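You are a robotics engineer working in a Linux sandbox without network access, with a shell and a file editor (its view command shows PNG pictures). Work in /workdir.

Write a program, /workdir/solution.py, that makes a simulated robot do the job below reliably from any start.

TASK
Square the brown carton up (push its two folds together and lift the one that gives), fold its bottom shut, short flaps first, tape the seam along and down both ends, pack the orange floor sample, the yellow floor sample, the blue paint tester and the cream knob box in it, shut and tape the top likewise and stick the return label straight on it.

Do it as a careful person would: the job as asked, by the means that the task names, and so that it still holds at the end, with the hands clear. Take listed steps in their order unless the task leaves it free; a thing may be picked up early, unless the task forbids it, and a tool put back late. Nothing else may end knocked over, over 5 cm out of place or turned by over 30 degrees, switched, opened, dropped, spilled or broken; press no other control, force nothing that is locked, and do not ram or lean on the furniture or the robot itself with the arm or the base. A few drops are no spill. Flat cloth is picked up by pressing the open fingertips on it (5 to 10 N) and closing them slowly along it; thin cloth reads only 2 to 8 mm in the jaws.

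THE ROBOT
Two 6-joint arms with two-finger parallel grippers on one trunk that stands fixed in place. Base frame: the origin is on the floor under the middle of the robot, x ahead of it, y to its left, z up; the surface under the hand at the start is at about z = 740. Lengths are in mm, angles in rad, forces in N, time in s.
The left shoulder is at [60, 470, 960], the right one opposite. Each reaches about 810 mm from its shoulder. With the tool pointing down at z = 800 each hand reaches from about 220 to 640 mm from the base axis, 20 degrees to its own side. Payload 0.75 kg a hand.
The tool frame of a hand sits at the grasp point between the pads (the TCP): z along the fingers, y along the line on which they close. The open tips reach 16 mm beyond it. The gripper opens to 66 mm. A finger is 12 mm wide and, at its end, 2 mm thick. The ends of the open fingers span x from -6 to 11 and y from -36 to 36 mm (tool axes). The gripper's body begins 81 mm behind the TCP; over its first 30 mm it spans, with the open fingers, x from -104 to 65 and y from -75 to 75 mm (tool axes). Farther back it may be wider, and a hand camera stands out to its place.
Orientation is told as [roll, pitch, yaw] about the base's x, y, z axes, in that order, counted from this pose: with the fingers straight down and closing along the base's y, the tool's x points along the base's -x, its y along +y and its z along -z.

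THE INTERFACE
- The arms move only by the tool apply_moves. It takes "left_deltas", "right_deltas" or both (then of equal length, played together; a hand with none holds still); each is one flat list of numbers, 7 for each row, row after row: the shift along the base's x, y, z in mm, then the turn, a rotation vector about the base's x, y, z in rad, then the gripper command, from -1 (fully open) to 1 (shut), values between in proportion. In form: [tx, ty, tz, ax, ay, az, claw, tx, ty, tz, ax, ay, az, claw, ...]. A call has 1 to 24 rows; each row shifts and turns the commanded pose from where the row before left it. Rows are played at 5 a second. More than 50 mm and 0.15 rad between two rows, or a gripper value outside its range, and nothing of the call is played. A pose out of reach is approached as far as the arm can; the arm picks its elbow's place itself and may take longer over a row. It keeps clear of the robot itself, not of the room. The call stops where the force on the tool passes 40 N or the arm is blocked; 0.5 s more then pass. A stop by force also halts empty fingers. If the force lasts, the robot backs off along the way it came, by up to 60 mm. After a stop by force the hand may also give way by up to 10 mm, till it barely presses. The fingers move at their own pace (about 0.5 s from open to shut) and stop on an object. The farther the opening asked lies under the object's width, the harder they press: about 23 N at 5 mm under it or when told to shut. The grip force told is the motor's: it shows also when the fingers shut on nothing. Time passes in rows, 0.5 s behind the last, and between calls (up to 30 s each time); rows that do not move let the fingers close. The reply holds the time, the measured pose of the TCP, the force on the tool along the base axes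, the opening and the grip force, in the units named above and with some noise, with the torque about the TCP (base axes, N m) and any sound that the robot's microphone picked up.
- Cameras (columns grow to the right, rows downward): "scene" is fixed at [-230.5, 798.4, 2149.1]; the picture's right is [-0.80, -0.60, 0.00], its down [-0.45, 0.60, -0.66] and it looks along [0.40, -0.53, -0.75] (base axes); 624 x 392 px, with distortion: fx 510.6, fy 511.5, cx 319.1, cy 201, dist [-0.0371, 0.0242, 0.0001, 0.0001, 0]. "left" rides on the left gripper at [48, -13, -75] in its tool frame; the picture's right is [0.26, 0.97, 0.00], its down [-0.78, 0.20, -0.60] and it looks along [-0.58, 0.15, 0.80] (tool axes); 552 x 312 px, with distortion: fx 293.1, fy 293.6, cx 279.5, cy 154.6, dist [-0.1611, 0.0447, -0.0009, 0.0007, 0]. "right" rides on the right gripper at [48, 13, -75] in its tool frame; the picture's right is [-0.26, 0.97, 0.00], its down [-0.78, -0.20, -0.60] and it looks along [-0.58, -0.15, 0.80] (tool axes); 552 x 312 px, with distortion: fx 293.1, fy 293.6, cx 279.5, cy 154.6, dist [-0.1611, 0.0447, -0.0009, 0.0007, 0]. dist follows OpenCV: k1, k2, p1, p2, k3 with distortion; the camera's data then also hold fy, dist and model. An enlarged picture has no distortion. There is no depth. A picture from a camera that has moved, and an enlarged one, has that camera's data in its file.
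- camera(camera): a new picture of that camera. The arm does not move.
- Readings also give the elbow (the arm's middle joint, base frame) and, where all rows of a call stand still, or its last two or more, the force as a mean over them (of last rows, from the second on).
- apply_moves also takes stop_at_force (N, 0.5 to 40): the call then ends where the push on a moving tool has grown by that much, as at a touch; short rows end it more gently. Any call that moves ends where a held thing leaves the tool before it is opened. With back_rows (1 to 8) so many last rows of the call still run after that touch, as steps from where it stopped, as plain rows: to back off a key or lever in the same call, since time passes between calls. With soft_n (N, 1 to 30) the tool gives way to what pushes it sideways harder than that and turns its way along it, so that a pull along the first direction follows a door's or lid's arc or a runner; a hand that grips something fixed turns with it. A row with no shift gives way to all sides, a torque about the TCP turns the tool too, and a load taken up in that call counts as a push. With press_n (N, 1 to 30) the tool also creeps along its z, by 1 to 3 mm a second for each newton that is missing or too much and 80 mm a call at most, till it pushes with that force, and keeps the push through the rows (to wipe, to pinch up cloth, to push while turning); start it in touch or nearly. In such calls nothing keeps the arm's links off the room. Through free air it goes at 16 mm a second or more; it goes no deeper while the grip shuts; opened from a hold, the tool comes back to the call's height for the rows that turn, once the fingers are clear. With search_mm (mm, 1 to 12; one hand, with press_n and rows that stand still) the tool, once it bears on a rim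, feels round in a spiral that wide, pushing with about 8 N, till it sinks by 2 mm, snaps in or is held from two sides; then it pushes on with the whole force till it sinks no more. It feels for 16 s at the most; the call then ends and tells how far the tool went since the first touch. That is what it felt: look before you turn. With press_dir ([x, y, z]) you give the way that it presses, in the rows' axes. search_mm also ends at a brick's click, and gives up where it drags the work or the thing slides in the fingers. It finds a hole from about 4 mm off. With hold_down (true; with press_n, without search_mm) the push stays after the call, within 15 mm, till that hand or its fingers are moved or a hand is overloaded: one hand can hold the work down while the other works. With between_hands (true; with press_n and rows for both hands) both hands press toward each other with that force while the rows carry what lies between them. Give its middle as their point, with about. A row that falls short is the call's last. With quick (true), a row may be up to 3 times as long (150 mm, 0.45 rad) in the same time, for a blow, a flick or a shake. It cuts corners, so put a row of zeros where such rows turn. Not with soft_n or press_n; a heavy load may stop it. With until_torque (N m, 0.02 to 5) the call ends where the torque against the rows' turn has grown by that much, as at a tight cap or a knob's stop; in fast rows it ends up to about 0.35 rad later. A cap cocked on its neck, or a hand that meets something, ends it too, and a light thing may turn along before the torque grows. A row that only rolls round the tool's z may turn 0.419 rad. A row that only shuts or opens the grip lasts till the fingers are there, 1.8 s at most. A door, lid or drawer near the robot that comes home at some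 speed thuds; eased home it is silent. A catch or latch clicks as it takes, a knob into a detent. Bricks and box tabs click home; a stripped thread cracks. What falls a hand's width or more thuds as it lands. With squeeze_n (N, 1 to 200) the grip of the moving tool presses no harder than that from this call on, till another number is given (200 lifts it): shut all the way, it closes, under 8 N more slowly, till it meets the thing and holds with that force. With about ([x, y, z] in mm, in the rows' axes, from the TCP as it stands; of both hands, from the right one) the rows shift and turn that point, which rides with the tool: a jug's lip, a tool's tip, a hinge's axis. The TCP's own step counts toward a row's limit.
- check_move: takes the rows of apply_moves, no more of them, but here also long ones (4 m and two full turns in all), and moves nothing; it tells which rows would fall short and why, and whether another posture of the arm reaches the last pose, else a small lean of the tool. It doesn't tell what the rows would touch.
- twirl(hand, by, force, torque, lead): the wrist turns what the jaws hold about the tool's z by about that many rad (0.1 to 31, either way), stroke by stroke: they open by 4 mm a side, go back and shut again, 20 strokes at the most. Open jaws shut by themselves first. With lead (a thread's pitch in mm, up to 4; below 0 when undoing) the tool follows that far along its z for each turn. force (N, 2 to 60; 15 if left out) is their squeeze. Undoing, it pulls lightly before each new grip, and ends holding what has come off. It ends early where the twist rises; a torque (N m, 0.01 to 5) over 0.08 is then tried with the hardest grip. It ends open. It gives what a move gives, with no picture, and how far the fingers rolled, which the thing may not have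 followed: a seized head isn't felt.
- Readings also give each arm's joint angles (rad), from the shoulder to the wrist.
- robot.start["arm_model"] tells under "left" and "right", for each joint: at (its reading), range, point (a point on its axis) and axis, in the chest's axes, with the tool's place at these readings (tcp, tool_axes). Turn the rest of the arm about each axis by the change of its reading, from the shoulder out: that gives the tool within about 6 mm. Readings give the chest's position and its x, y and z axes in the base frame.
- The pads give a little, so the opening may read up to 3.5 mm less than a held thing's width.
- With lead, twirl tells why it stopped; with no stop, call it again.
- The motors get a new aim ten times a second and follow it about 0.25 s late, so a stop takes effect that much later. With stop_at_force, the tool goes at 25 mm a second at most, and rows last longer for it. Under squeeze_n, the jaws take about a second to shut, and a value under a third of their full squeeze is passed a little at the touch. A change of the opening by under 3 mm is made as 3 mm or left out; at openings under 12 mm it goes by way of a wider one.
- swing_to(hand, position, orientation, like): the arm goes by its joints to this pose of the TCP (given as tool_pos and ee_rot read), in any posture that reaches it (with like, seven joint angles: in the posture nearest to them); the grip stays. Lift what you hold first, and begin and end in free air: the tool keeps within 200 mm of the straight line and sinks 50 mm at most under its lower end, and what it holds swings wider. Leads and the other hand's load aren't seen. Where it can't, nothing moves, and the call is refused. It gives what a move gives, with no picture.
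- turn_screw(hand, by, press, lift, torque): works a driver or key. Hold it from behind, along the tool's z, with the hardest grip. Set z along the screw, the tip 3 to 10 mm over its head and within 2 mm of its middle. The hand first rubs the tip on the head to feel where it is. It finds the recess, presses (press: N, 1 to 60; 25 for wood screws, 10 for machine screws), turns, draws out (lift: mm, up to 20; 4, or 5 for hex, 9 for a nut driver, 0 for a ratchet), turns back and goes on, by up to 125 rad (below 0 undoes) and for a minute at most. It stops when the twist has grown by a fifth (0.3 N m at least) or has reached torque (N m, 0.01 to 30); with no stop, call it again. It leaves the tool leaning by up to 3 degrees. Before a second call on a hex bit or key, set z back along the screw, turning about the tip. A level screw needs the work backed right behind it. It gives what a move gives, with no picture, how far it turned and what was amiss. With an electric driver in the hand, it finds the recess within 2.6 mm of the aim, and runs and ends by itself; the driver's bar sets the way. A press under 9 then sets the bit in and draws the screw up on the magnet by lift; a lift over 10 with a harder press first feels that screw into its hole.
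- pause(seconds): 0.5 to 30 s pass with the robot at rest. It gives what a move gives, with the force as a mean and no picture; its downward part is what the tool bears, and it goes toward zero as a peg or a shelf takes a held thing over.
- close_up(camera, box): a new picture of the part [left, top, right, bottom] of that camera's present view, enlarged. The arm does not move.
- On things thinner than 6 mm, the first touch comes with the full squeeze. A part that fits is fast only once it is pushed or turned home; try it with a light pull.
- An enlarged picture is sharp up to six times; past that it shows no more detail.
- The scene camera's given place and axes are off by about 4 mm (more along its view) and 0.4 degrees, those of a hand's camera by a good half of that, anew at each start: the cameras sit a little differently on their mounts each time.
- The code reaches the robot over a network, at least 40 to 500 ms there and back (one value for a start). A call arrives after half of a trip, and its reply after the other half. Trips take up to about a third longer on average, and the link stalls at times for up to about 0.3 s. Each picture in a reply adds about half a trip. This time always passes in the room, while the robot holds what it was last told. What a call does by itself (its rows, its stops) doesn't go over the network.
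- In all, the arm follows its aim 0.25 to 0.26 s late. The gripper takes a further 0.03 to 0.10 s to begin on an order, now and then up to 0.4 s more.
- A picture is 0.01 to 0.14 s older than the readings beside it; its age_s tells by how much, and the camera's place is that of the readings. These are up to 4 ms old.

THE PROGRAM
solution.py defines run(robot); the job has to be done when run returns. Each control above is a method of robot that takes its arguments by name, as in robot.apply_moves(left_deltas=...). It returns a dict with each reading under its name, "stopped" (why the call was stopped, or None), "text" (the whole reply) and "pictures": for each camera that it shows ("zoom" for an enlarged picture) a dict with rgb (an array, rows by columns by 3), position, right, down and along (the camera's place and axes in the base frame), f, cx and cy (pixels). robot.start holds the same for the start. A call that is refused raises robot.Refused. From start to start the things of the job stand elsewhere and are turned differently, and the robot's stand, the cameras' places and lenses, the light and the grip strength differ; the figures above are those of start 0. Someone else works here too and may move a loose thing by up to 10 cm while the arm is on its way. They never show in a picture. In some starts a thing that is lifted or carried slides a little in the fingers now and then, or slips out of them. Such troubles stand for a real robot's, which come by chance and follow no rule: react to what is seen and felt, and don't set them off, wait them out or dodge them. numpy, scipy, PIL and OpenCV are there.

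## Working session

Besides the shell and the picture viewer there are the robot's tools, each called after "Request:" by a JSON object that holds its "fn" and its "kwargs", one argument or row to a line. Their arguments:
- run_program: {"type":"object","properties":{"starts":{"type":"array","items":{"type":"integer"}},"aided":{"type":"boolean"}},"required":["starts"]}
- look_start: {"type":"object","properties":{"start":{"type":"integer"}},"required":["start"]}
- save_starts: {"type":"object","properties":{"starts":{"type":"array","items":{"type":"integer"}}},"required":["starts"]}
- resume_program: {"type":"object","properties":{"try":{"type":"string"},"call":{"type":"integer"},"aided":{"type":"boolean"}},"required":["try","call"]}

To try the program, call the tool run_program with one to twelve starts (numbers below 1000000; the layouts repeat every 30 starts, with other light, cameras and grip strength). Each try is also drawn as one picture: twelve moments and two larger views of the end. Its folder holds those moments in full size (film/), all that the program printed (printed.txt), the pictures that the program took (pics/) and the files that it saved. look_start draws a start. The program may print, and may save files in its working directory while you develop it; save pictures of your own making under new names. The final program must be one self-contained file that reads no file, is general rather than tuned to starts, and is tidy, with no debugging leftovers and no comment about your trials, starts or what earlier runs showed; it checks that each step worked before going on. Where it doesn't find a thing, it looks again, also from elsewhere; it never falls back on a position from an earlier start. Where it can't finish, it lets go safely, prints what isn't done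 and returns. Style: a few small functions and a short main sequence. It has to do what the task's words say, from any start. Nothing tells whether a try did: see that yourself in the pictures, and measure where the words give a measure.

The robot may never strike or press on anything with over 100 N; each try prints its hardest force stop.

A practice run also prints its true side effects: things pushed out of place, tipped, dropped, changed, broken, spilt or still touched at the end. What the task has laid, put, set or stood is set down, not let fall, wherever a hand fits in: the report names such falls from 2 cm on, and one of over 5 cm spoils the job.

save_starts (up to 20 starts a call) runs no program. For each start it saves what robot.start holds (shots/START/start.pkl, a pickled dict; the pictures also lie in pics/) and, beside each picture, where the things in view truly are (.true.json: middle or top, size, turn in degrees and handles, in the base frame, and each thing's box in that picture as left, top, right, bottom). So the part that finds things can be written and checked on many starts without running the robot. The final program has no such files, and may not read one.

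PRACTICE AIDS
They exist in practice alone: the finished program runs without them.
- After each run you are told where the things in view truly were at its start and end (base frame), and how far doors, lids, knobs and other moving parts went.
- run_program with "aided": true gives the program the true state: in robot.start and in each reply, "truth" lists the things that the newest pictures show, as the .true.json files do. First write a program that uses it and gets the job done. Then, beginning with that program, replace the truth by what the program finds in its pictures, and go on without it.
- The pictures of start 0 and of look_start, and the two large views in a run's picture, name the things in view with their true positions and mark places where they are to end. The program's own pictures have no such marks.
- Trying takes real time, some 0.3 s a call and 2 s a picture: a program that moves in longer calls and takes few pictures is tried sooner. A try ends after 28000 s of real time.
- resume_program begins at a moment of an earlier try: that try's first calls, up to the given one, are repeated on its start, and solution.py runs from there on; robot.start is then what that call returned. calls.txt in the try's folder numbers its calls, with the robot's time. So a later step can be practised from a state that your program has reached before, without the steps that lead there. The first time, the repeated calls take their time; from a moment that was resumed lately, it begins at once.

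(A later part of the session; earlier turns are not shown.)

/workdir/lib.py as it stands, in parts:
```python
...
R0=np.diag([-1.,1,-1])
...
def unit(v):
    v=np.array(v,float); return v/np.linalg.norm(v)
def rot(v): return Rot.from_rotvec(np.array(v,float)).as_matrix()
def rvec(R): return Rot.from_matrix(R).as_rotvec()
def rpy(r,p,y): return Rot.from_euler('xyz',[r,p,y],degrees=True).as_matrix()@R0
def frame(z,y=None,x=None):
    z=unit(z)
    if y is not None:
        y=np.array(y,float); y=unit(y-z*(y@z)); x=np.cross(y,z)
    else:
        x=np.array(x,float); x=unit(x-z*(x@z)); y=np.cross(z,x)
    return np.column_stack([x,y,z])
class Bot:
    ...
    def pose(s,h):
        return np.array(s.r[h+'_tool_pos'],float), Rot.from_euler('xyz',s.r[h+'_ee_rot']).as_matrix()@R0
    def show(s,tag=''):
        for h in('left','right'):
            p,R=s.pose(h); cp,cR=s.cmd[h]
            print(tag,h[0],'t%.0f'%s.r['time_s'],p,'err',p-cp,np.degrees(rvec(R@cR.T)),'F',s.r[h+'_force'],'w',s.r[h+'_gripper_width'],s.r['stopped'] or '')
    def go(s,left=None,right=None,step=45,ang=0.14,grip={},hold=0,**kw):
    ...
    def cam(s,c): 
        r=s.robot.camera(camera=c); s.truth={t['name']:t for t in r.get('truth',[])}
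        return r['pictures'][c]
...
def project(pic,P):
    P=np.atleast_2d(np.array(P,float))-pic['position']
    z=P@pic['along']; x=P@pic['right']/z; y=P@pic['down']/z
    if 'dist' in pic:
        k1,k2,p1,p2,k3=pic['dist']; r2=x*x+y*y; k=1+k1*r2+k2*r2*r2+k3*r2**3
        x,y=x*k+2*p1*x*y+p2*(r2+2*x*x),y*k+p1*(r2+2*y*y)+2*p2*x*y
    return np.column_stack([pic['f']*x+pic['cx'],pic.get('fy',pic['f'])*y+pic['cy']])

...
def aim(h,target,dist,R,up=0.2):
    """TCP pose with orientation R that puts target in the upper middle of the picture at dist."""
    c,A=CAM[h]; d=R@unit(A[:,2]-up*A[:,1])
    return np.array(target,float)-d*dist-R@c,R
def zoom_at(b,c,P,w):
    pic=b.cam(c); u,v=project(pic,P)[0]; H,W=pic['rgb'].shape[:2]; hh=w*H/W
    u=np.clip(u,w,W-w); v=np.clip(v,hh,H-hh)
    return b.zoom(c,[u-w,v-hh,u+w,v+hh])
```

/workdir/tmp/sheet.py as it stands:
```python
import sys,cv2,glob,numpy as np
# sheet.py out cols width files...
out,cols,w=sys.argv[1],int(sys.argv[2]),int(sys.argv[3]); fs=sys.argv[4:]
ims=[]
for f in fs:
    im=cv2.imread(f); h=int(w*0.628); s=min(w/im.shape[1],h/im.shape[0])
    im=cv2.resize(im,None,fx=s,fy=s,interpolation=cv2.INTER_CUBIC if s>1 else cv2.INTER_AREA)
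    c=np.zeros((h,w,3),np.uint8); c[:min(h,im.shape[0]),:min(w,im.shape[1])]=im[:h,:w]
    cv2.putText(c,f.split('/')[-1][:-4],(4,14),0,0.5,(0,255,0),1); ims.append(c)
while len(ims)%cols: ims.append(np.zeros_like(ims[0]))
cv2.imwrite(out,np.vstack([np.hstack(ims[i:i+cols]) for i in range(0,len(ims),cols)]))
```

View /workdir/tmp/a.png

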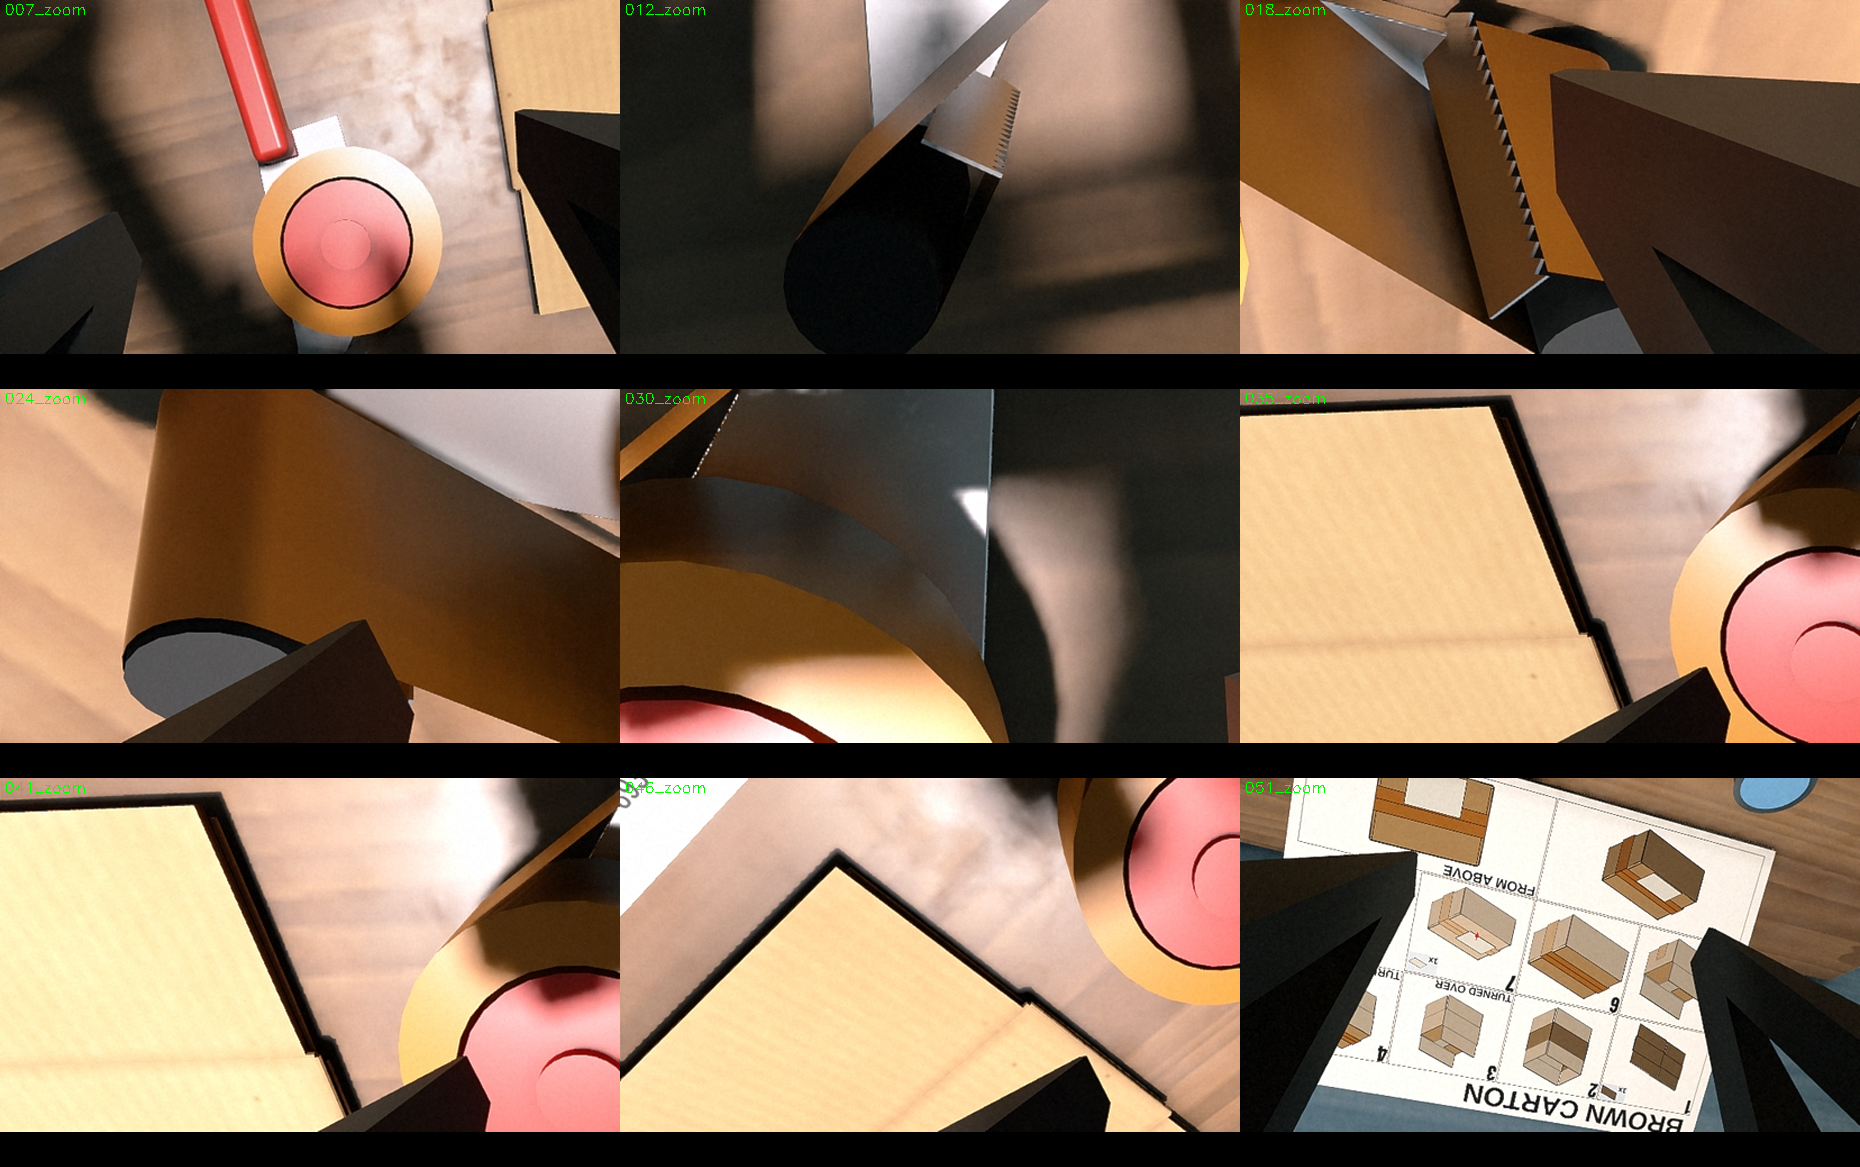

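```bash
cd /workdir
cat >> lib.py <<'E'

SH={'left':np.array([60,470,960.]),'right':np.array([60,-470,960.])}
UP,OFF,FORE,HAND=305.85,0.1959,300.,199.8
LO=np.array([-3.054,-1.815,0.035,-3.054,-1.833,-3.054]); HI=np.array([3.054,1.222,3.107,3.054,2.199,3.054])
def Rz(a): return rot([0,0,a])
def Ry(a): return rot([0,a,0])
def Rx(a): return rot([a,0,0])
def q6(h,q7):
    q=np.array(q7,float)[[0,1,3,4,5,6]]
    return q*([-1,1,1,-1,1,-1] if h=='left' else 1)
def q7(h,q):
    q=np.array(q)*([-1,1,1,-1,1,-1] if h=='left' else 1)
    return [float(x) for x in np.insert(q,2,0)]
def fk(h,q,all=False):
    A=Rz(q[0]); e=SH[h]+A@Ry(q[1]+OFF)@[0,0,UP]; B=A@Ry(q[1]+q[2]); w=e+B@[0,0,FORE]
    R=B@Rz(q[3])@Ry(q[4])@Rz(q[5]); p=w+R[:,2]*HAND
    return (p,R,e,w) if all else (p,R)
def ik(h,p,R):
    """both wrist branches [q(pitch>0), q(pitch<0)], and reach of the wrist"""
    w=np.array(p,float)-R[:,2]*HAND-SH[h]; d=np.linalg.norm(w); dd=min(d,UP+FORE-1e-6)
    q0=np.arctan2(w[1],w[0]); r=np.hypot(w[0],w[1])
    el=np.pi-np.arccos((UP**2+FORE**2-dd*dd)/(2*UP*FORE))
    q1=np.arctan2(r,w[2])-np.arccos((UP**2+dd*dd-FORE**2)/(2*UP*dd))-OFF; q2=el+OFF
    M=(Rz(q0)@Ry(q1+q2)).T@R
    q4=np.arccos(np.clip(M[2,2],-1,1)); q3=np.arctan2(M[1,2],M[0,2]); q5=np.arctan2(M[2,1],-M[2,0])
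    wrap=lambda a:(a+np.pi)%(2*np.pi)-np.pi
    return [np.array([q0,q1,q2,q3,q4,q5]),np.array([q0,q1,q2,wrap(q3+np.pi),-q4,wrap(q5+np.pi)])],d
def reach(h,p,R):
    qs,d=ik(h,p,R); q=qs[0]
    return 'd=%.0f q=%s%s'%(d,np.round(np.degrees(q)),'' if d<600 and (q>LO).all() and (q<HI).all() else ' !!')
E
python3 -c "
from lib import *
import pickle
for s in (0,6,9):
  d=pickle.load(open(f'shots/{s}/start.pkl','rb'))
  for h in ('left','right'):
    q=q6(h,d[h+'_joint angles']); p,R=fk(h,q); Rm=Rot.from_euler('xyz',d[h+'_ee_rot']).as_matrix()@R0
    print(p-d[h+'_tool_pos'],np.degrees(rvec(R@Rm.T)),(ik(h,p,R)[0][0]-q)*1000)
for P,d,R in (([640,-200,805],220,rpy(0,-25,0)),([620,-200,805],200,rpy(35,0,0)@R0@rpy(0,0,90)),([620,-200,815],200,rpy(0,-20,0)@R0@rpy(0,0,180)),([620,-200,815],200,rpy(0,-30,0)@R0@rpy(0,0,150)),([620,-200,805],220,rpy(0,-45,0)),([590,-346,769],230,rpy(0,0,0)@R0@rpy(0,0,0))):
    p,R=aim('right',P,d,R); print(p,reach('right',p,R))
"
cat > solution.py <<'E'
import sys,os
sys.path.insert(0,'/workdir')
from lib import *
def run(robot):
    b=Bot(robot)
    b.go(left=([280,430,1050],rpy(0,0,0)),right=([300,-350,1000],rpy(0,0,0)))
    for P,d,R,w in (([620,-200,805],220,rpy(0,-25,0),110),([620,-200,805],220,rpy(0,-45,0),110),([620,-200,805],200,rpy(0,-15,60),110)):
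        p,R=aim('right',P,d,R); print(reach('right',p,R))
        b.go(right=(p,R));  zoom_at(b,'right',P,w)
    b.go(right=([300,-350,1000],rpy(0,0,0)))
    b.r=robot.apply_moves(right_deltas=[45,0,0,0,0,0,-1]*9); print(b.r['text'][:700])
    b.r=robot.apply_moves(right_deltas=[-45,0,0,0,0,0,-1]*9); print(b.r['text'][:70],b.r['right_tool_pos'])
    b.cmd['right']=b.pose('right')
    b.go(left=([200,600,1050],rpy(0,0,0)),right=([230,-450,1150],rpy(0,0,0)))
    for P,w in (([640,-200,800],52),([452,-318,769],80),([580,-340,769],40)): zoom_at(b,'scene',P,w)
    print(robot.check_move(right_deltas=[500,0,0,0,0,0,-1]))
E
```

```text
[-0.2 -0.   0.6] [ 0.  -0.  -0.1] [ 0.  0.  0.  0. -0.  0.]
[-0.1 -0.1 -0.1] [ 0.   0.1 -0. ] [ 0. -0.  0.  0.  0.  0.]
[ 0.2 -0.  -0.2] [-0.1 -0.1  0. ] [ 0. -0. -0.  0.  0. -0.]
[-0.2  0.3 -0.1] [0.  0.1 0. ] [ 0.  0. -0.  0.  0.  0.]
[-0.1 -0.4  0. ] [-0.  -0.  -0.1] [ 0.  0. -0. -0.  0.  0.]
[0.  0.4 0.2] [0.1 0.  0.1] [-0.  0. -0. -0.  0. -0.]
[ 548.3 -189.3  898.6] d=506 q=[ 35.  32.  78. -18.  50.  44.]
[ 611.4 -289.4  871.3] d=560 q=[  7.  49.  56.  36.  74. -93.]
[ 617.  -208.6  926.3] d=575 q=[  28.   45.   48.  -10.   70. -150.]
[ 589.9 -225.1  919.5] d=512 q=[  30.   32.   76.  -20.   47. -110.]
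[ 501.8 -189.3  861.6] d=413 q=[ 43.  26. 105. -69.  31.  99.]
[ 542.3 -334.2  901.7] d=521 q=[16. 33. 73.  0. 75. 16.]
```

Request:
{"fn": "run_program", "kwargs": {
  "starts": [20],
  "aided": true
}}

```text
start 20: the program ran to its end; ended at 17 s after 21 calls; force stops 0; side effects: none; picture: runs/008_start20/film.png
truly, at the start (base frame, mm): brown carton middle [428.0, 70.0, 742.0], turned -90.0 degrees; orange floor sample middle [304.0, 298.0, 750.0], turned 29.0 degrees; brown carton inside top [383.0, 70.0, 823.0], turned -90.0 degrees; yellow floor sample middle [416.0, 275.0, 750.0], turned -92.0 degrees; blue paint tester middle [637.0, 248.0, 760.0], turned 18.0 degrees; cream knob box middle [484.0, 366.0, 759.0], turned -83.0 degrees; return label middle [648.0, -200.0, 815.0], turned -90.0 degrees; brown carton back bottom flap middle [337.0, -90.0, 751.0], turned to 0.0 degrees (shut 90.0, open 0.0); brown carton front bottom flap middle [337.0, 70.0, 742.0], turned to 0.0 degrees (shut 90.0, open 0.0); brown carton back wall middle [428.0, -90.0, 751.0], turned to 178.0 degrees (shut 90.0, open 0.0); brown carton left bottom flap middle [341.0, 100.0, 748.0], turned to 0.0 degrees (shut 90.0, open 0.0); brown carton left wall middle [428.0, 100.0, 748.0], turned to 2.0 degrees (shut 90.0, open 0.0); brown carton left top flap middle [515.0, 100.0, 748.0], turned to 0.0 degrees (shut 90.0, open 0.0); brown carton back top flap middle [519.0, -90.0, 751.0], turned to 0.0 degrees (shut 90.0, open 0.0); brown carton front top flap middle [519.0, 70.0, 742.0], turned to 0.0 degrees (shut 90.0, open 0.0); red tape gun middle [452.0, -318.0, 769.0], turned 5.0 degrees
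truly, at the end (base frame, mm): brown carton middle [428.0, 70.0, 742.0], turned -90.0 degrees; orange floor sample middle [304.0, 298.0, 750.0], turned 29.0 degrees; yellow floor sample middle [416.0, 275.0, 750.0], turned -92.0 degrees; blue paint tester middle [637.0, 248.0, 760.0], turned 18.0 degrees; cream knob box middle [484.0, 366.0, 759.0], turned -83.0 degrees; return label middle [648.0, -200.0, 815.0], turned -90.0 degrees
truly, parts that move: brown carton back bottom flap turns from 90 (shut) to 0 (open) degrees: 0 at the start, 0 to 0 on the way, 0 at the end; brown carton front bottom flap turns from 90 (shut) to 0 (open) degrees: 0 at the start, 0 to 0 on the way, 0 at the end; brown carton back wall turns from 90 (shut) to 0 (open) degrees: 178 at the start, 178 to 178 on the way, 178 at the end; brown carton left bottom flap turns from 90 (shut) to 0 (open) degrees: 0 at the start, 0 to 0 on the way, 0 at the end; brown carton left wall turns from 90 (shut) to 0 (open) degrees: 2 at the start, 2 to 2 on the way, 2 at the end; brown carton left top flap turns from 90 (shut) to 0 (open) degrees: 0 at the start, 0 to 0 on the way, 0 at the end; brown carton back top flap turns from 90 (shut) to 0 (open) degrees: 0 at the start, 0 to 0 on the way, 0 at the end; brown carton front top flap turns from 90 (shut) to 0 (open) degrees: 0 at the start, 0 to 0 on the way, 0 at the end
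d=490 q=[ 36.  29.  83. -19.  49.  47.]
d=413 q=[ 43.  26. 105. -69.  31.  99.]
d=542 q=[ 20.  39.  64.  11.  66. -44.]
time_s: 12.5
left_tool_pos: [282.6, 427.3, 1051.6]
left_ee_rot: [0.0, 0.0, 0.002]
left_force: [2.9, -0.6, 0.8]
left_torque: [-0.01, -0.1, -0.01]
left_gripper_width: 66.0
left_grip_force: 0.2
left_joint angles: [0.188, -0.438, 0.0, 2.026, 0.0, 1.553, 0.188]
left_elbow: [-11.8, 483.9, 1256.9]
right_tool_pos: [601.5, -348.1, 996.9]
right_ee_rot: [0.01, 0.012, -0.002]
right_force: [-5.8, -0.8, -0.5]
right_torque: [0.01, -0.13, -0.02]
right_gripper_width: 66.0
right_grip_force: 0.1
right_joint angles: [0.216, 0.929, 0.0, 0.288, 0.014, 1.936, 0.223]
right_elbow: [329.1, -410.8, 1091.8]
right hand out of reach, approached as far as the arm can: row 7 (row 7: the arm is stretched; short by 12.0 mm a
time_s: 15.2
left_tool_pos: [282.4, 427.3, 1051.5]
left_ee_rot: [0.0,  [199.1, -351.4, 1008.8]
{'stopped': None, 'text': 'right hand would fall short: row 1 (row 1: joint 5 at its end (1 is at the shoulder); short by 204.0 mm and 0.0 rad; no clear posture reaches the last pose from here)', 'right hand would fall short': 'row 1 (row 1: joint 5 at its end (1 is at the shoulder); short by 204.0 mm and 0.0 rad; no clear posture reaches the last pose from here)', 'truth': [{'name': 'brown carton', 'centre': [428.0, 70.0, 742.0], 'size': [220.0, 101.0, 4.0], 'yaw': -90.0, 'tilt': 0, 'foot_top_z': [740.0, 743.0]}, {'name': 'orange floor sample', 'centre': [304.0, 298.0, 750.0], 'size': [100.0, 50.0, 20.0], 'yaw': 29.0, 'tilt': 0, 'foot_top_z': [740.0, 760.0]}, {'name': 'yellow floor sample', 'centre': [416.0, 275.0, 750.0], 'size': [120.0, 48.0, 20.0], 'yaw': -92.0, 'tilt': 0, 'foot_top_z': [740.0, 760.0]}, {'name': 'blue paint tester', 'centre': [637.0, 248.0, 760.0], 'size':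 [54.0, 54.0, 41.0], 'yaw': 18.0, 'tilt': 0, 'foot_top_z': [740.0, 781.0]}, {'name': 'cream knob box', 'centre': [484.0, 366.0, 759.0], 'size': [70.0, 45.0, 38.0], 'yaw': -83.0, 'tilt': 0, 'foot_top_z': [740.0, 778.0]}, {'name': 'return label', 'centre': [648.0, -200.0, 815.0], 'size': [76.0, 114.0, 0.0], 'yaw': -90.0, 'tilt': 0, 'foot_top_z': [814.0, 816.0]}], 'pictures': {}}
```

```bash
cd /workdir; d=$(ls -d runs/* | tail -1); python3 tmp/sheet.py tmp/a.png 3 620 $(ls $d/pics/*zoom.png | tail -9)
```

```text
(no output)
```

View /workdir/tmp/a.png

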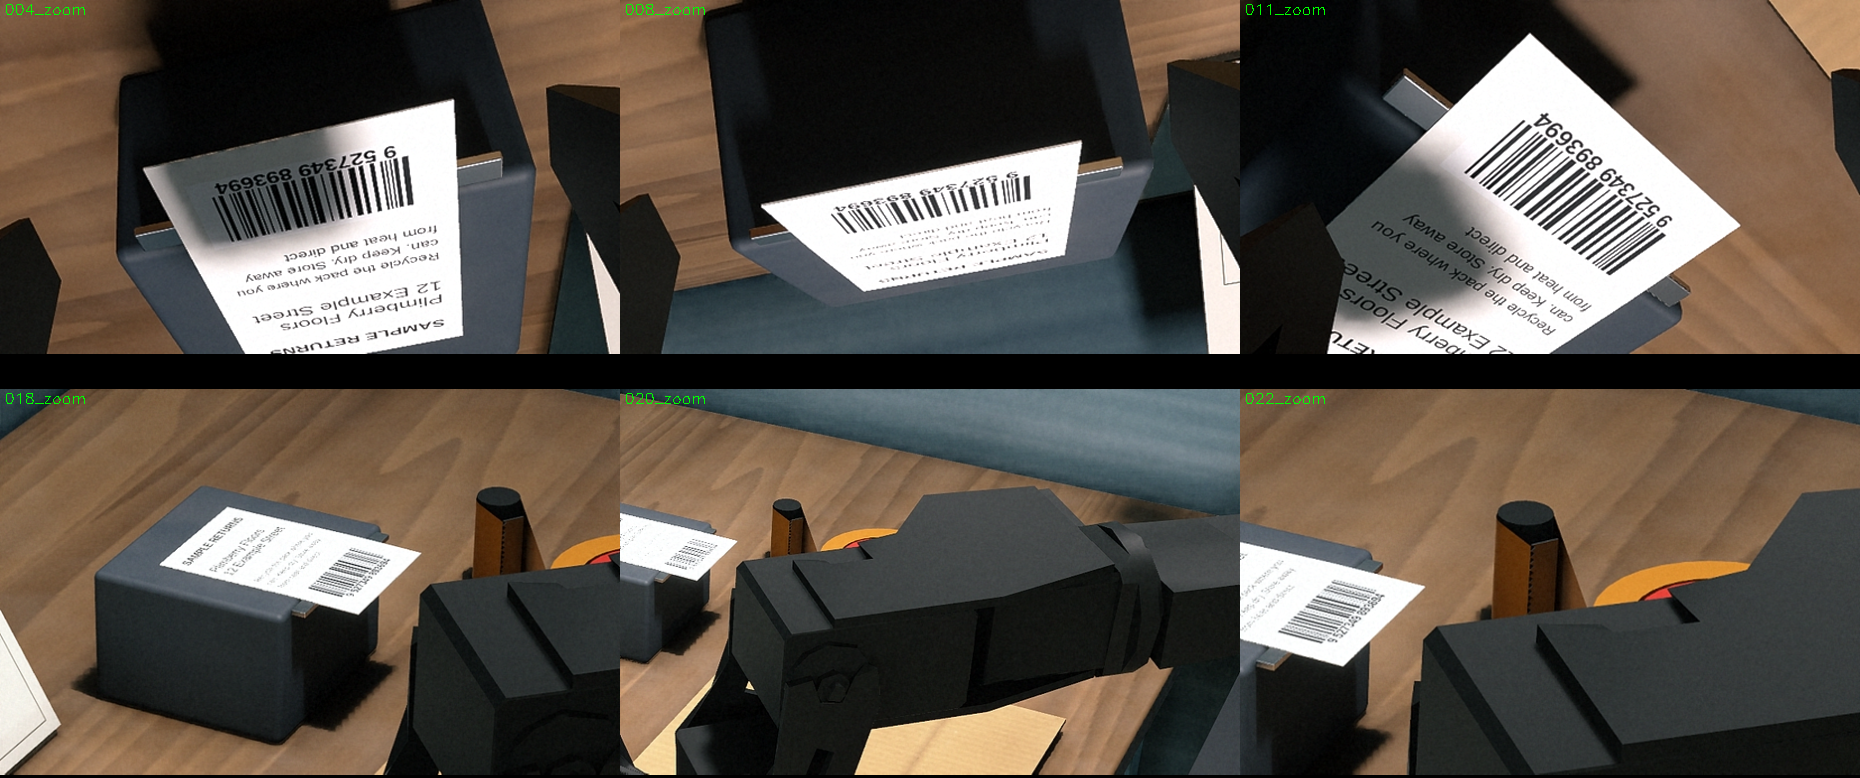

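```bash
cd /workdir
cat > solution.py <<'E'
import sys,os,pickle
sys.path.insert(0,'/workdir')
from lib import *
def parts(b):
    b.cam('scene'); T=b.truth
    c=T.get('brown carton',{}); print('   ',c.get('centre'),c.get('yaw'),c.get('tilt'),{n[13:]:t['now'] for n,t in T.items() if 'now' in t})
def run(robot):
    b=Bot(robot); cam=robot.start['pictures']['scene']['position']
    P=np.array([330,330,1000.]); v=unit(P-cam); out=[]
    z=unit(np.array([0,0,-1.])+v*v[2])
    for R,g in ((frame(z,y=v),-1),(frame(z,x=v),-1),(frame(z,x=v),1)):
        print(reach('left',P,R))
        b.go(left=(P,R),right=([300,-300,1000],rpy(0,0,0)),grip={'left':g},hold=4)
        p,Rm=b.pose('left'); out.append((zoom_at(b,'scene',p-Rm[:,2]*70,100),p,Rm))
    pickle.dump(out,open('grip.pkl','wb'))
    RL=rpy(-20,0,0)@R0@rpy(0,0,-90); RR=rpy(20,0,0)@R0@rpy(0,0,90)
    tip=lambda p,R:(np.array(p,float)-16*R[:,2],R)
    b.go(left=tip([428,195,850],RL),right=tip([428,-220,850],RR),grip={'left':-1})
    b.go(left=tip([428,195,765],RL),right=tip([428,-220,765],RR),step=20,hold=2); b.show()
    for h,y,R in(('left',195,RL),('right',-220,RR)):
        b.go(**{h:tip([428,y,725],R)},step=4,stop_at_force=6); b.show(h)
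    b.cam('left');b.cam('right'); zoom_at(b,'scene',[428,0,780],160)
E
```

```text
(no output)
```

Request:
{"fn": "run_program", "kwargs": {
  "starts": [20],
  "aided": true
}}

```text
start 20: the program ran to its end; ended at 21 s after 17 calls; force stops 0; side effects: tape gun is still touched; picture: runs/009_start20/film.png
truly, at the start (base frame, mm): brown carton middle [428.0, 70.0, 742.0], turned -90.0 degrees; orange floor sample middle [304.0, 298.0, 750.0], turned 29.0 degrees; brown carton inside top [383.0, 70.0, 823.0], turned -90.0 degrees; yellow floor sample middle [416.0, 275.0, 750.0], turned -92.0 degrees; blue paint tester middle [637.0, 248.0, 760.0], turned 18.0 degrees; cream knob box middle [484.0, 366.0, 759.0], turned -83.0 degrees; return label middle [648.0, -200.0, 815.0], turned -90.0 degrees; brown carton back bottom flap middle [337.0, -90.0, 751.0], turned to 0.0 degrees (shut 90.0, open 0.0); brown carton front bottom flap middle [337.0, 70.0, 742.0], turned to 0.0 degrees (shut 90.0, open 0.0); brown carton back wall middle [428.0, -90.0, 751.0], turned to 178.0 degrees (shut 90.0, open 0.0); brown carton left bottom flap middle [341.0, 100.0, 748.0], turned to 0.0 degrees (shut 90.0, open 0.0); brown carton left wall middle [428.0, 100.0, 748.0], turned to 2.0 degrees (shut 90.0, open 0.0); brown carton left top flap middle [515.0, 100.0, 748.0], turned to 0.0 degrees (shut 90.0, open 0.0); brown carton back top flap middle [519.0, -90.0, 751.0], turned to 0.0 degrees (shut 90.0, open 0.0); brown carton front top flap middle [519.0, 70.0, 742.0], turned to 0.0 degrees (shut 90.0, open 0.0); red tape gun middle [452.0, -318.0, 769.0], turned 5.0 degrees
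truly, at the end (base frame, mm): brown carton middle [428.0, 70.0, 742.0], turned -90.0 degrees; orange floor sample middle [304.0, 298.0, 750.0], turned 29.0 degrees; brown carton inside top [383.0, 70.0, 823.0], turned -90.0 degrees; yellow floor sample middle [416.0, 275.0, 750.0], turned -92.0 degrees; blue paint tester middle [637.0, 248.0, 760.0], turned 18.0 degrees; cream knob box middle [484.0, 366.0, 759.0], turned -83.0 degrees; return label middle [648.0, -200.0, 815.0], turned -90.0 degrees; brown carton left wall middle [428.0, 100.0, 748.0], turned to 2.0 degrees (shut 90.0, open 0.0); red tape gun middle [451.0, -317.0, 770.0], turned 5.0 degrees; brown carton right wall middle [428.0, -120.0, 745.0], turned to 2.0 degrees (shut 90.0, open 0.0); brown carton back wall middle [428.0, -90.0, 751.0], turned to 178.0 degrees (shut 90.0, open 0.0); brown carton left top flap middle [515.0, 100.0, 748.0], turned to 0.0 degrees (shut 90.0, open 0.0); brown carton left bottom flap middle [341.0, 100.0, 748.0], turned to 0.0 degrees (shut 90.0, open 0.0); brown carton back bottom flap middle [337.0, -90.0, 751.0], turned to 0.0 degrees (shut 90.0, open 0.0); brown carton front top flap middle [519.0, 70.0, 742.0], turned to 0.0 degrees (shut 90.0, open 0.0); brown carton front bottom flap middle [337.0, 70.0, 742.0], turned to 0.0 degrees (shut 90.0, open 0.0)
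truly, parts that move: brown carton back bottom flap turns from 90 (shut) to 0 (open) degrees: 0 at the start, 0 to 0 on the way, 0 at the end; brown carton front bottom flap turns from 90 (shut) to 0 (open) degrees: 0 at the start, 0 to 0 on the way, 0 at the end; brown carton back wall turns from 90 (shut) to 0 (open) degrees: 178 at the start, 178 to 178 on the way, 178 at the end; brown carton left bottom flap turns from 90 (shut) to 0 (open) degrees: 0 at the start, 0 to 0 on the way, 0 at the end; brown carton left wall turns from 90 (shut) to 0 (open) degrees: 2 at the start, 2 to 2 on the way, 2 at the end; brown carton left top flap turns from 90 (shut) to 0 (open) degrees: 0 at the start, 0 to 0 on the way, 0 at the end; brown carton back top flap turns from 90 (shut) to 0 (open) degrees: 0 at the start, 0 to 0 on the way, 0 at the end; brown carton front top flap turns from 90 (shut) to 0 (open) degrees: 0 at the start, 0 to 0 on the way, 0 at the end
d=446 q=[-38.   9.  96.  16. 104. 119.]
d=446 q=[ -38.    9.   96.   16.  104. -151.]
d=446 q=[ -38.    9.   96.   16.  104. -151.]
 l t17 [428.1 199.1 783.3] err [ 0.1 -1.4  3.3] [-0.4 12.3 32.1] F [1.1, -1.3, 1.7] w 66.0 
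 r t17 [ 424.6 -225.1  789.2] err [-3.4  0.4  9.2] [0.4 1.3 0.8] F [0.9, -0.8, 2.3] w 66.0 
left l t19 [427.6 199.6 764.1] err [0. 0. 0.] [0. 0. 0.] F [-1.1, 0.4, 2.7] w 65.6 stopped in row 7 (left hand): the force on the tool changed by as much as was asked; the commanded pose now lies on the row's line, as far along as the tool got
left r t19 [ 424.4 -225.2  788.9] err [-3.6  0.3  8.9] [0.4 1.3 0.7] F [-1.7, -1.5, 0.3] w 66.0 stopped in row 7 (left hand): the force on the tool changed by as much as was asked; the commanded pose now lies on the row's line, as far along as the tool got
right l t21 [427.4 199.5 764.2] err [-0.2 -0.1  0.1] [-0.  -0.  -0.1] F [-0.9, 0.0, 1.6] w 65.8 stopped in row 9 (right hand): the force on the tool changed by as much as was asked; the commanded pose now lies on the row's line, as far along as the tool got
right r t21 [ 425.1 -223.5  765. ] err [0. 0. 0.] [0. 0. 0.] F [2.4, 1.8, 0.2] w 66.0 stopped in row 9 (right hand): the force on the tool changed by as much as was asked; the commanded pose now lies on the row's line, as far along as the tool got
```

```bash
cd /workdir; d=$(ls -d runs/* | tail -1); cat > tmp/g.py <<E
import sys; sys.path.insert(0,'/workdir')
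from lib import *
import pickle
out=pickle.load(open('$d/grip.pkl','rb'))
for i,(pic,p,R) in enumerate(out):
    im=(np.clip(pic['rgb'][:,:,::-1]/255.,0,1)**0.6*255).astype(np.uint8)
    a=0 if i==0 else 1
    # rectify onto the tool plane: 3 px/mm
    S=np.array([[-120,-200],[120,-200],[120,40],[-120,40.]])
    src=project(pic,[p+R[:,a]*s[0]+R[:,2]*s[1] for s in S]).astype(np.float32)
    w=cv2.warpPerspective(im,cv2.getPerspectiveTransform(src,((S+[120,200])*2.5).astype(np.float32)),(600,600),flags=cv2.INTER_CUBIC)
    for k in range(-120,121,20):
        for j in range(-200,41,20): cv2.circle(w,(int((k+120)*2.5),int((j+200)*2.5)),1 if k and j else 2,(0,255,0),-1)
    out[i]=w
cv2.imwrite('tmp/b.png',np.hstack(out))
E
python3 tmp/g.py; python3 tmp/sheet.py tmp/a.png 3 600 $(ls $d/pics/*.png | tail -4 | grep -v scene); python3 -c "
import cv2,numpy as np
cv2.imwrite('tmp/a.png',np.vstack([cv2.imread('tmp/b.png'),cv2.imread('tmp/a.png')]))"
```

```text
(no output)
```

View /workdir/tmp/a.png

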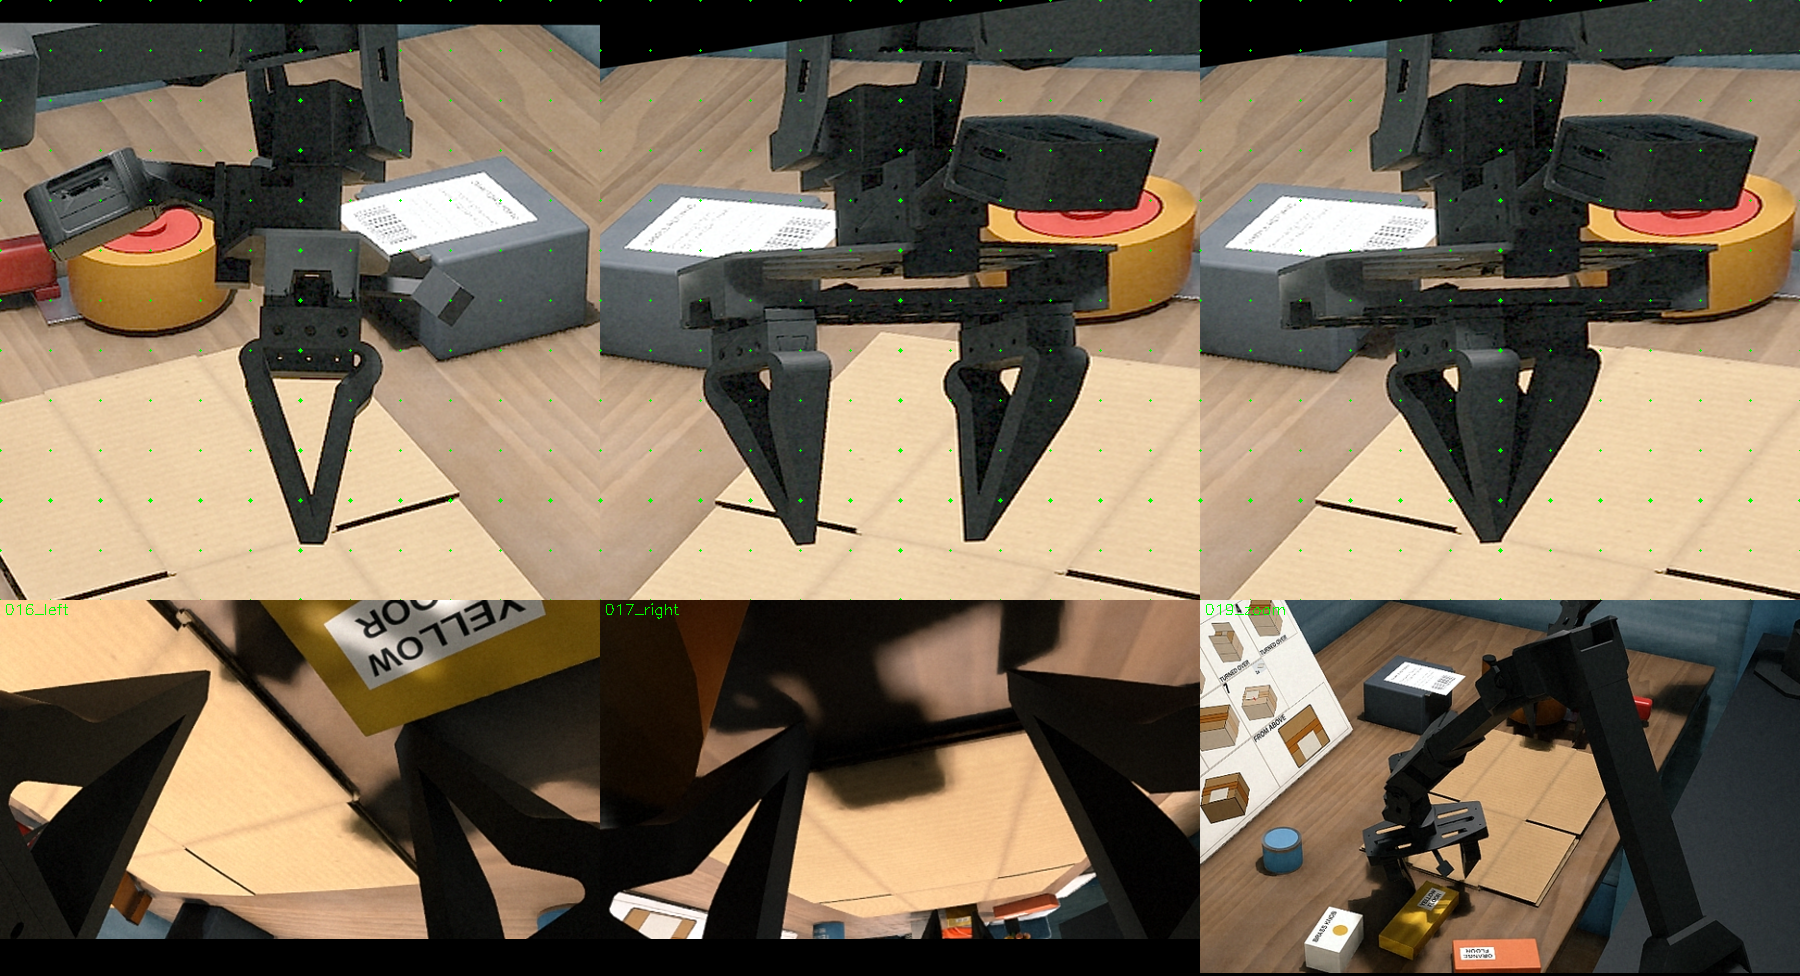

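```bash
cd /workdir
cat >> lib.py <<'E'

def best_q(h,p,R,near=None):
    qs,d=ik(h,p,R)
    if near is None: return qs[0]
    return min(qs,key=lambda q:np.abs(q-near).sum())
def tip(p,R,side=0,w=66): return (np.array(p,float)-R@[2,side*w/2,16],R)
def lean(az,tilt,roll=0):
    """fingers tilted from straight down by tilt toward azimuth az; roll 0: big block ahead/up, fingers side by side"""
    return Rz(np.radians(az))@Ry(-np.radians(tilt))@R0@Rz(np.radians(roll))
def _play(s,paths,grip={},hold=0,step=45,ang=0.14,**kw):
    """paths: hand -> list of (p,R) waypoints, equally long"""
    s.grip.update(grip); rows={h:[] for h in paths}; cur={h:s.cmd[h] for h in paths}
    for k in range(len(next(iter(paths.values())))):
        n=1
        for h in paths:
            p,R=paths[h][k][:2]
            d=ik(h,p,R)[1]
            if d>602: print('REACH',h,p,d)
            n=max(n,int(np.ceil(np.linalg.norm(p-cur[h][0])/step)),int(np.ceil(np.linalg.norm(rvec(R@cur[h][1].T))/ang)))
        for h in paths:
            p,R=paths[h][k][:2]
            if len(paths[h][k])>2: s.grip[h]=paths[h][k][2]
            rows[h]+=[list((p-cur[h][0])/n)+list(rvec(R@cur[h][1].T)/n)+[s.grip[h]]]*n; cur[h]=(np.array(p,float),R)
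    for h in paths: rows[h]+=[[0]*6+[s.grip[h]]]*hold
    for i in range(0,len(rows[h]),24):
        s.r=s.robot.apply_moves(**{h+'_deltas':[float(x) for r in rows[h][i:i+24] for x in r] for h in paths},**kw)
        short=[l for l in s.r['text'].split('\n') if 'out of reach' in l or 'short' in l]
        if short: print('SHORT',short)
        if s.r['stopped'] or short:
            if 'as much as was asked' not in str(s.r['stopped']): print('STOP',s.r['stopped'])
            for h in paths: s.cmd[h]=s.pose(h)
            return s.r
    s.cmd.update(cur); return s.r
def _go(s,left=None,right=None,**kw):
    return _play(s,{h:[(np.array(t[0],float),t[1])] for h,t in(('left',left),('right',right)) if t is not None},**kw)
def _transit(s,left=None,right=None,**kw):
    """straight TCP line, orientation by way of the joints"""
    paths={}; N=8
    for h,t in(('left',left),('right',right)):
        if t is None: continue
        q0=best_q(h,*s.cmd[h],near=q6(h,s.r[h+'_joint angles'])); q1=best_q(h,*t[:2])
        paths[h]=[]
        for a in np.linspace(0,1,N+1)[1:]:
            p,R=fk(h,q0+(q1-q0)*a); pl=s.cmd[h][0]+(np.array(t[0])-s.cmd[h][0])*a
            paths[h].append((np.array([p[0],p[1],max(p[2],pl[2])]),R))
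    return _play(s,paths,**kw)
Bot.play=_play; Bot.go=_go; Bot.transit=_transit
def state(b,cams=('scene',),tag=''):
    T={}
    for c in cams: b.cam(c); T.update(b.truth)
    c=T.get('brown carton',{})
    print(tag,'t%.0f'%b.r['time_s'],'carton',c.get('centre'),c.get('yaw'),c.get('tilt'),' '.join('%s:%d'%(''.join(w[0] for w in n[13:].split()),t['now']) for n,t in sorted(T.items()) if 'now' in t))
    return T
def _show(s,tag='',hands=('left','right')):
    for h in hands:
        p,R=s.pose(h); cp,cR=s.cmd[h]
        print(tag,h[0],p,'err',p-cp,np.degrees(rvec(R@cR.T)),'F',s.r[h+'_force'],'w',s.r[h+'_gripper_width'],'STOP' if s.r['stopped'] else '')
Bot.show=_show
E
cat > solution.py <<'E'
import sys,os,pickle
sys.path.insert(0,'/workdir')
from lib import *
def run(robot):
    b=Bot(robot)
    RL=lean(-90,12); RR=lean(90,3)
    b.transit(left=tip([428,197,850],RL),right=tip([428,-215,850],RR))
    b.go(left=tip([428,197,765],RL),right=tip([428,-215,765],RR),step=20,hold=2)
    zt={}
    for h,y,R in(('left',197,RL),('right',-215,RR)):
        b.go(**{h:tip([428,y,720],R)},step=4,stop_at_force=5); b.show(h,[h]); zt[h]=b.pose(h)[0][2]+16*R[2,2]
    print(zt)
    b.go(left=tip([428,184,zt['left']],RL),right=tip([428,-197,zt['right']+2],RR),step=5,hold=2); b.show('push'); state(b,('scene','left','right'))
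    def B(th,inn=6): th=np.radians(th); return [428,-40-163*np.cos(th)+inn*np.cos(th)+inn*np.sin(th),zt['right']+2+(163-inn)*np.sin(th)]
    for ths in ((3,6,9,12,15),(20,25,30),(35,40,45,50)):
        b.play({'right':[tip(B(t),lean(90,3+t*.6)) for t in ths]},step=8,hold=2); b.show(); state(b)
    b.cam('left'); b.cam('right')
    b.go(right=tip(np.array(B(50))+[0,-70,-10],lean(90,33)),step=10,hold=3); state(b)
E
```

```text
(no output)
```

Request:
{"fn": "run_program", "kwargs": {
  "starts": [20],
  "aided": true
}}

```text
start 20: the program ran to its end; ended at 24 s after 18 calls; force stops 0; side effects: sample carton left is still touched; picture: runs/010_start20/film.png
truly, at the start (base frame, mm): brown carton middle [428.0, 70.0, 742.0], turned -90.0 degrees; orange floor sample middle [304.0, 298.0, 750.0], turned 29.0 degrees; brown carton inside top [383.0, 70.0, 823.0], turned -90.0 degrees; yellow floor sample middle [416.0, 275.0, 750.0], turned -92.0 degrees; blue paint tester middle [637.0, 248.0, 760.0], turned 18.0 degrees; cream knob box middle [484.0, 366.0, 759.0], turned -83.0 degrees; return label middle [648.0, -200.0, 815.0], turned -90.0 degrees; brown carton back bottom flap middle [337.0, -90.0, 751.0], turned to 0.0 degrees (shut 90.0, open 0.0); brown carton front bottom flap middle [337.0, 70.0, 742.0], turned to 0.0 degrees (shut 90.0, open 0.0); brown carton back wall middle [428.0, -90.0, 751.0], turned to 178.0 degrees (shut 90.0, open 0.0); brown carton left bottom flap middle [341.0, 100.0, 748.0], turned to 0.0 degrees (shut 90.0, open 0.0); brown carton left wall middle [428.0, 100.0, 748.0], turned to 2.0 degrees (shut 90.0, open 0.0); brown carton left top flap middle [515.0, 100.0, 748.0], turned to 0.0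 degrees (shut 90.0, open 0.0); brown carton back top flap middle [519.0, -90.0, 751.0], turned to 0.0 degrees (shut 90.0, open 0.0); brown carton front top flap middle [519.0, 70.0, 742.0], turned to 0.0 degrees (shut 90.0, open 0.0); red tape gun middle [452.0, -318.0, 769.0], turned 5.0 degrees
truly, at the end (base frame, mm): brown carton middle [426.0, 74.0, 742.0], turned -89.0 degrees; orange floor sample middle [304.0, 298.0, 750.0], turned 29.0 degrees; brown carton inside top [381.0, 73.0, 823.0], turned -89.0 degrees; yellow floor sample middle [416.0, 275.0, 750.0], turned -92.0 degrees; blue paint tester middle [637.0, 248.0, 760.0], turned 18.0 degrees; cream knob box middle [484.0, 366.0, 759.0], turned -83.0 degrees; return label middle [648.0, -200.0, 815.0], turned -90.0 degrees; brown carton left wall middle [425.0, 104.0, 748.0], turned to 2.0 degrees (shut 90.0, open 0.0); brown carton left top flap middle [513.0, 105.0, 748.0], turned to 0.0 degrees (shut 90.0, open 0.0); brown carton left bottom flap middle [338.0, 102.0, 748.0], turned to 0.0 degrees (shut 90.0, open 0.0); brown carton front top flap middle [517.0, 75.0, 742.0], turned to 0.0 degrees (shut 90.0, open 0.0); red tape gun middle [452.0, -318.0, 769.0], turned 5.0 degrees; brown carton right wall middle [428.0, -117.0, 745.0], turned to 2.0 degrees (shut 90.0, open 0.0); brown carton front bottom flap middle [334.0, 72.0, 742.0], turned to 0.0 degrees (shut 90.0, open 0.0); brown carton back wall middle [428.0, -86.0, 751.0], turned to 178.0 degrees (shut 90.0, open 0.0); brown carton right top flap middle [516.0, -115.0, 745.0], turned to -0.0 degrees (shut 90.0, open 0.0)
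truly, parts that move: brown carton back bottom flap turns from 90 (shut) to 0 (open) degrees: 0 at the start, 0 to 0 on the way, 0 at the end; brown carton front bottom flap turns from 90 (shut) to 0 (open) degrees: 0 at the start, 0 to 0 on the way, 0 at the end; brown carton back wall turns from 90 (shut) to 0 (open) degrees: 178 at the start, 178 to 178 on the way, 178 at the end; brown carton left bottom flap turns from 90 (shut) to 0 (open) degrees: 0 at the start, 0 to 0 on the way, 0 at the end; brown carton left wall turns from 90 (shut) to 0 (open) degrees: 2 at the start, 2 to 2 on the way, 2 at the end; brown carton left top flap turns from 90 (shut) to 0 (open) degrees: 0 at the start, 0 to 0 on the way, 0 at the end; brown carton back top flap turns from 90 (shut) to 0 (open) degrees: 0 at the start, 0 to 0 on the way, 0 at the end; brown carton front top flap turns from 90 (shut) to 0 (open) degrees: 0 at the start, 0 to 0 on the way, 0 at the end
left l [427.8 198.5 758.1] err [0. 0. 0.] [0. 0. 0.] F [-4.0, 2.4, 3.5] w 65.6 STOP
right r [ 427.9 -215.1  757.3] err [0. 0. 0.] [0. 0. 0.] F [-0.9, -0.3, 0.2] w 66.0 STOP
{'left': np.float64(742.4496383882591), 'right': np.float64(741.3219274439268)}
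push l [428.3 187.9 759.5] err [0.3 2.5 1. ] [ 0.1 -0.1  0. ] F [-5.0, 4.2, 1.6] w 66.0 
push r [ 427.2 -200.1  761.7] err [-0.8 -4.3  2.3] [ 0.   0.3 -0.6] F [-4.6, -4.3, 1.6] w 66.0 
 t13 carton [427.0, 74.0, 742.0] -89.0 0 bbf:0 btf:0 bw:178 fbf:0 ftf:0 lbf:0 ltf:0 lw:2 rbf:0 rtf:0 rw:2
 l [429.5 187.9 759. ] err [1.5 2.5 0.5] [ 0.1 -0.1  0.1] F [-4.1, 3.2, 0.4] w 66.0 
 r [ 424.7 -191.1  792.3] err [-3.3  0.4 -7.7] [-0.5  0.9 -0.1] F [6.0, 3.6, -2.7] w 66.0 
 t16 carton [425.0, 74.0, 742.0] -89.0 0 bbf:0 bw:178 lbf:0 ltf:0 lw:2 rbf:0 rtf:0 rw:2
 l [429.8 187.6 759.1] err [1.8 2.2 0.6] [ 0.1 -0.2  0.1] F [-3.5, 3.9, 1.1] w 66.0 
 r [ 425.4 -176.7  829.2] err [-2.6  0.1 -8.3] [-0.6  0.9 -0.2] F [4.1, 3.0, -3.4] w 66.0 
 t18 carton [425.0, 74.0, 742.0] -89.0 0 bbf:0 bw:178 ftf:0 lbf:0 ltf:0 lw:2 rbf:0 rtf:0 rw:2
 l [429.8 187.3 759.2] err [1.8 1.9 0.7] [ 0.1 -0.2  0.1] F [-3.3, 3.5, 1.5] w 66.0 
 r [ 424.2 -145.2  865.9] err [ -3.8  -1.8 -12.2] [-1.   1.5 -0.4] F [0.1, 0.7, -4.0] w 66.0 
 t21 carton [425.0, 74.0, 742.0] -89.0 0 bbf:0 bw:178 fbf:0 ftf:0 lbf:0 ltf:0 lw:2 rbf:0 rw:2
 t24 carton [426.0, 74.0, 742.0] -89.0 0 bbf:0 btf:0 bw:178 fbf:0 ftf:0 lbf:0 ltf:0 lw:2
```

```bash
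cd /workdir; d=$(ls -d runs/* | tail -1); python3 tmp/sheet.py tmp/a.png 3 500 $(ls $d/pics/*.png | tail -9)
```

```text
(no output)
```

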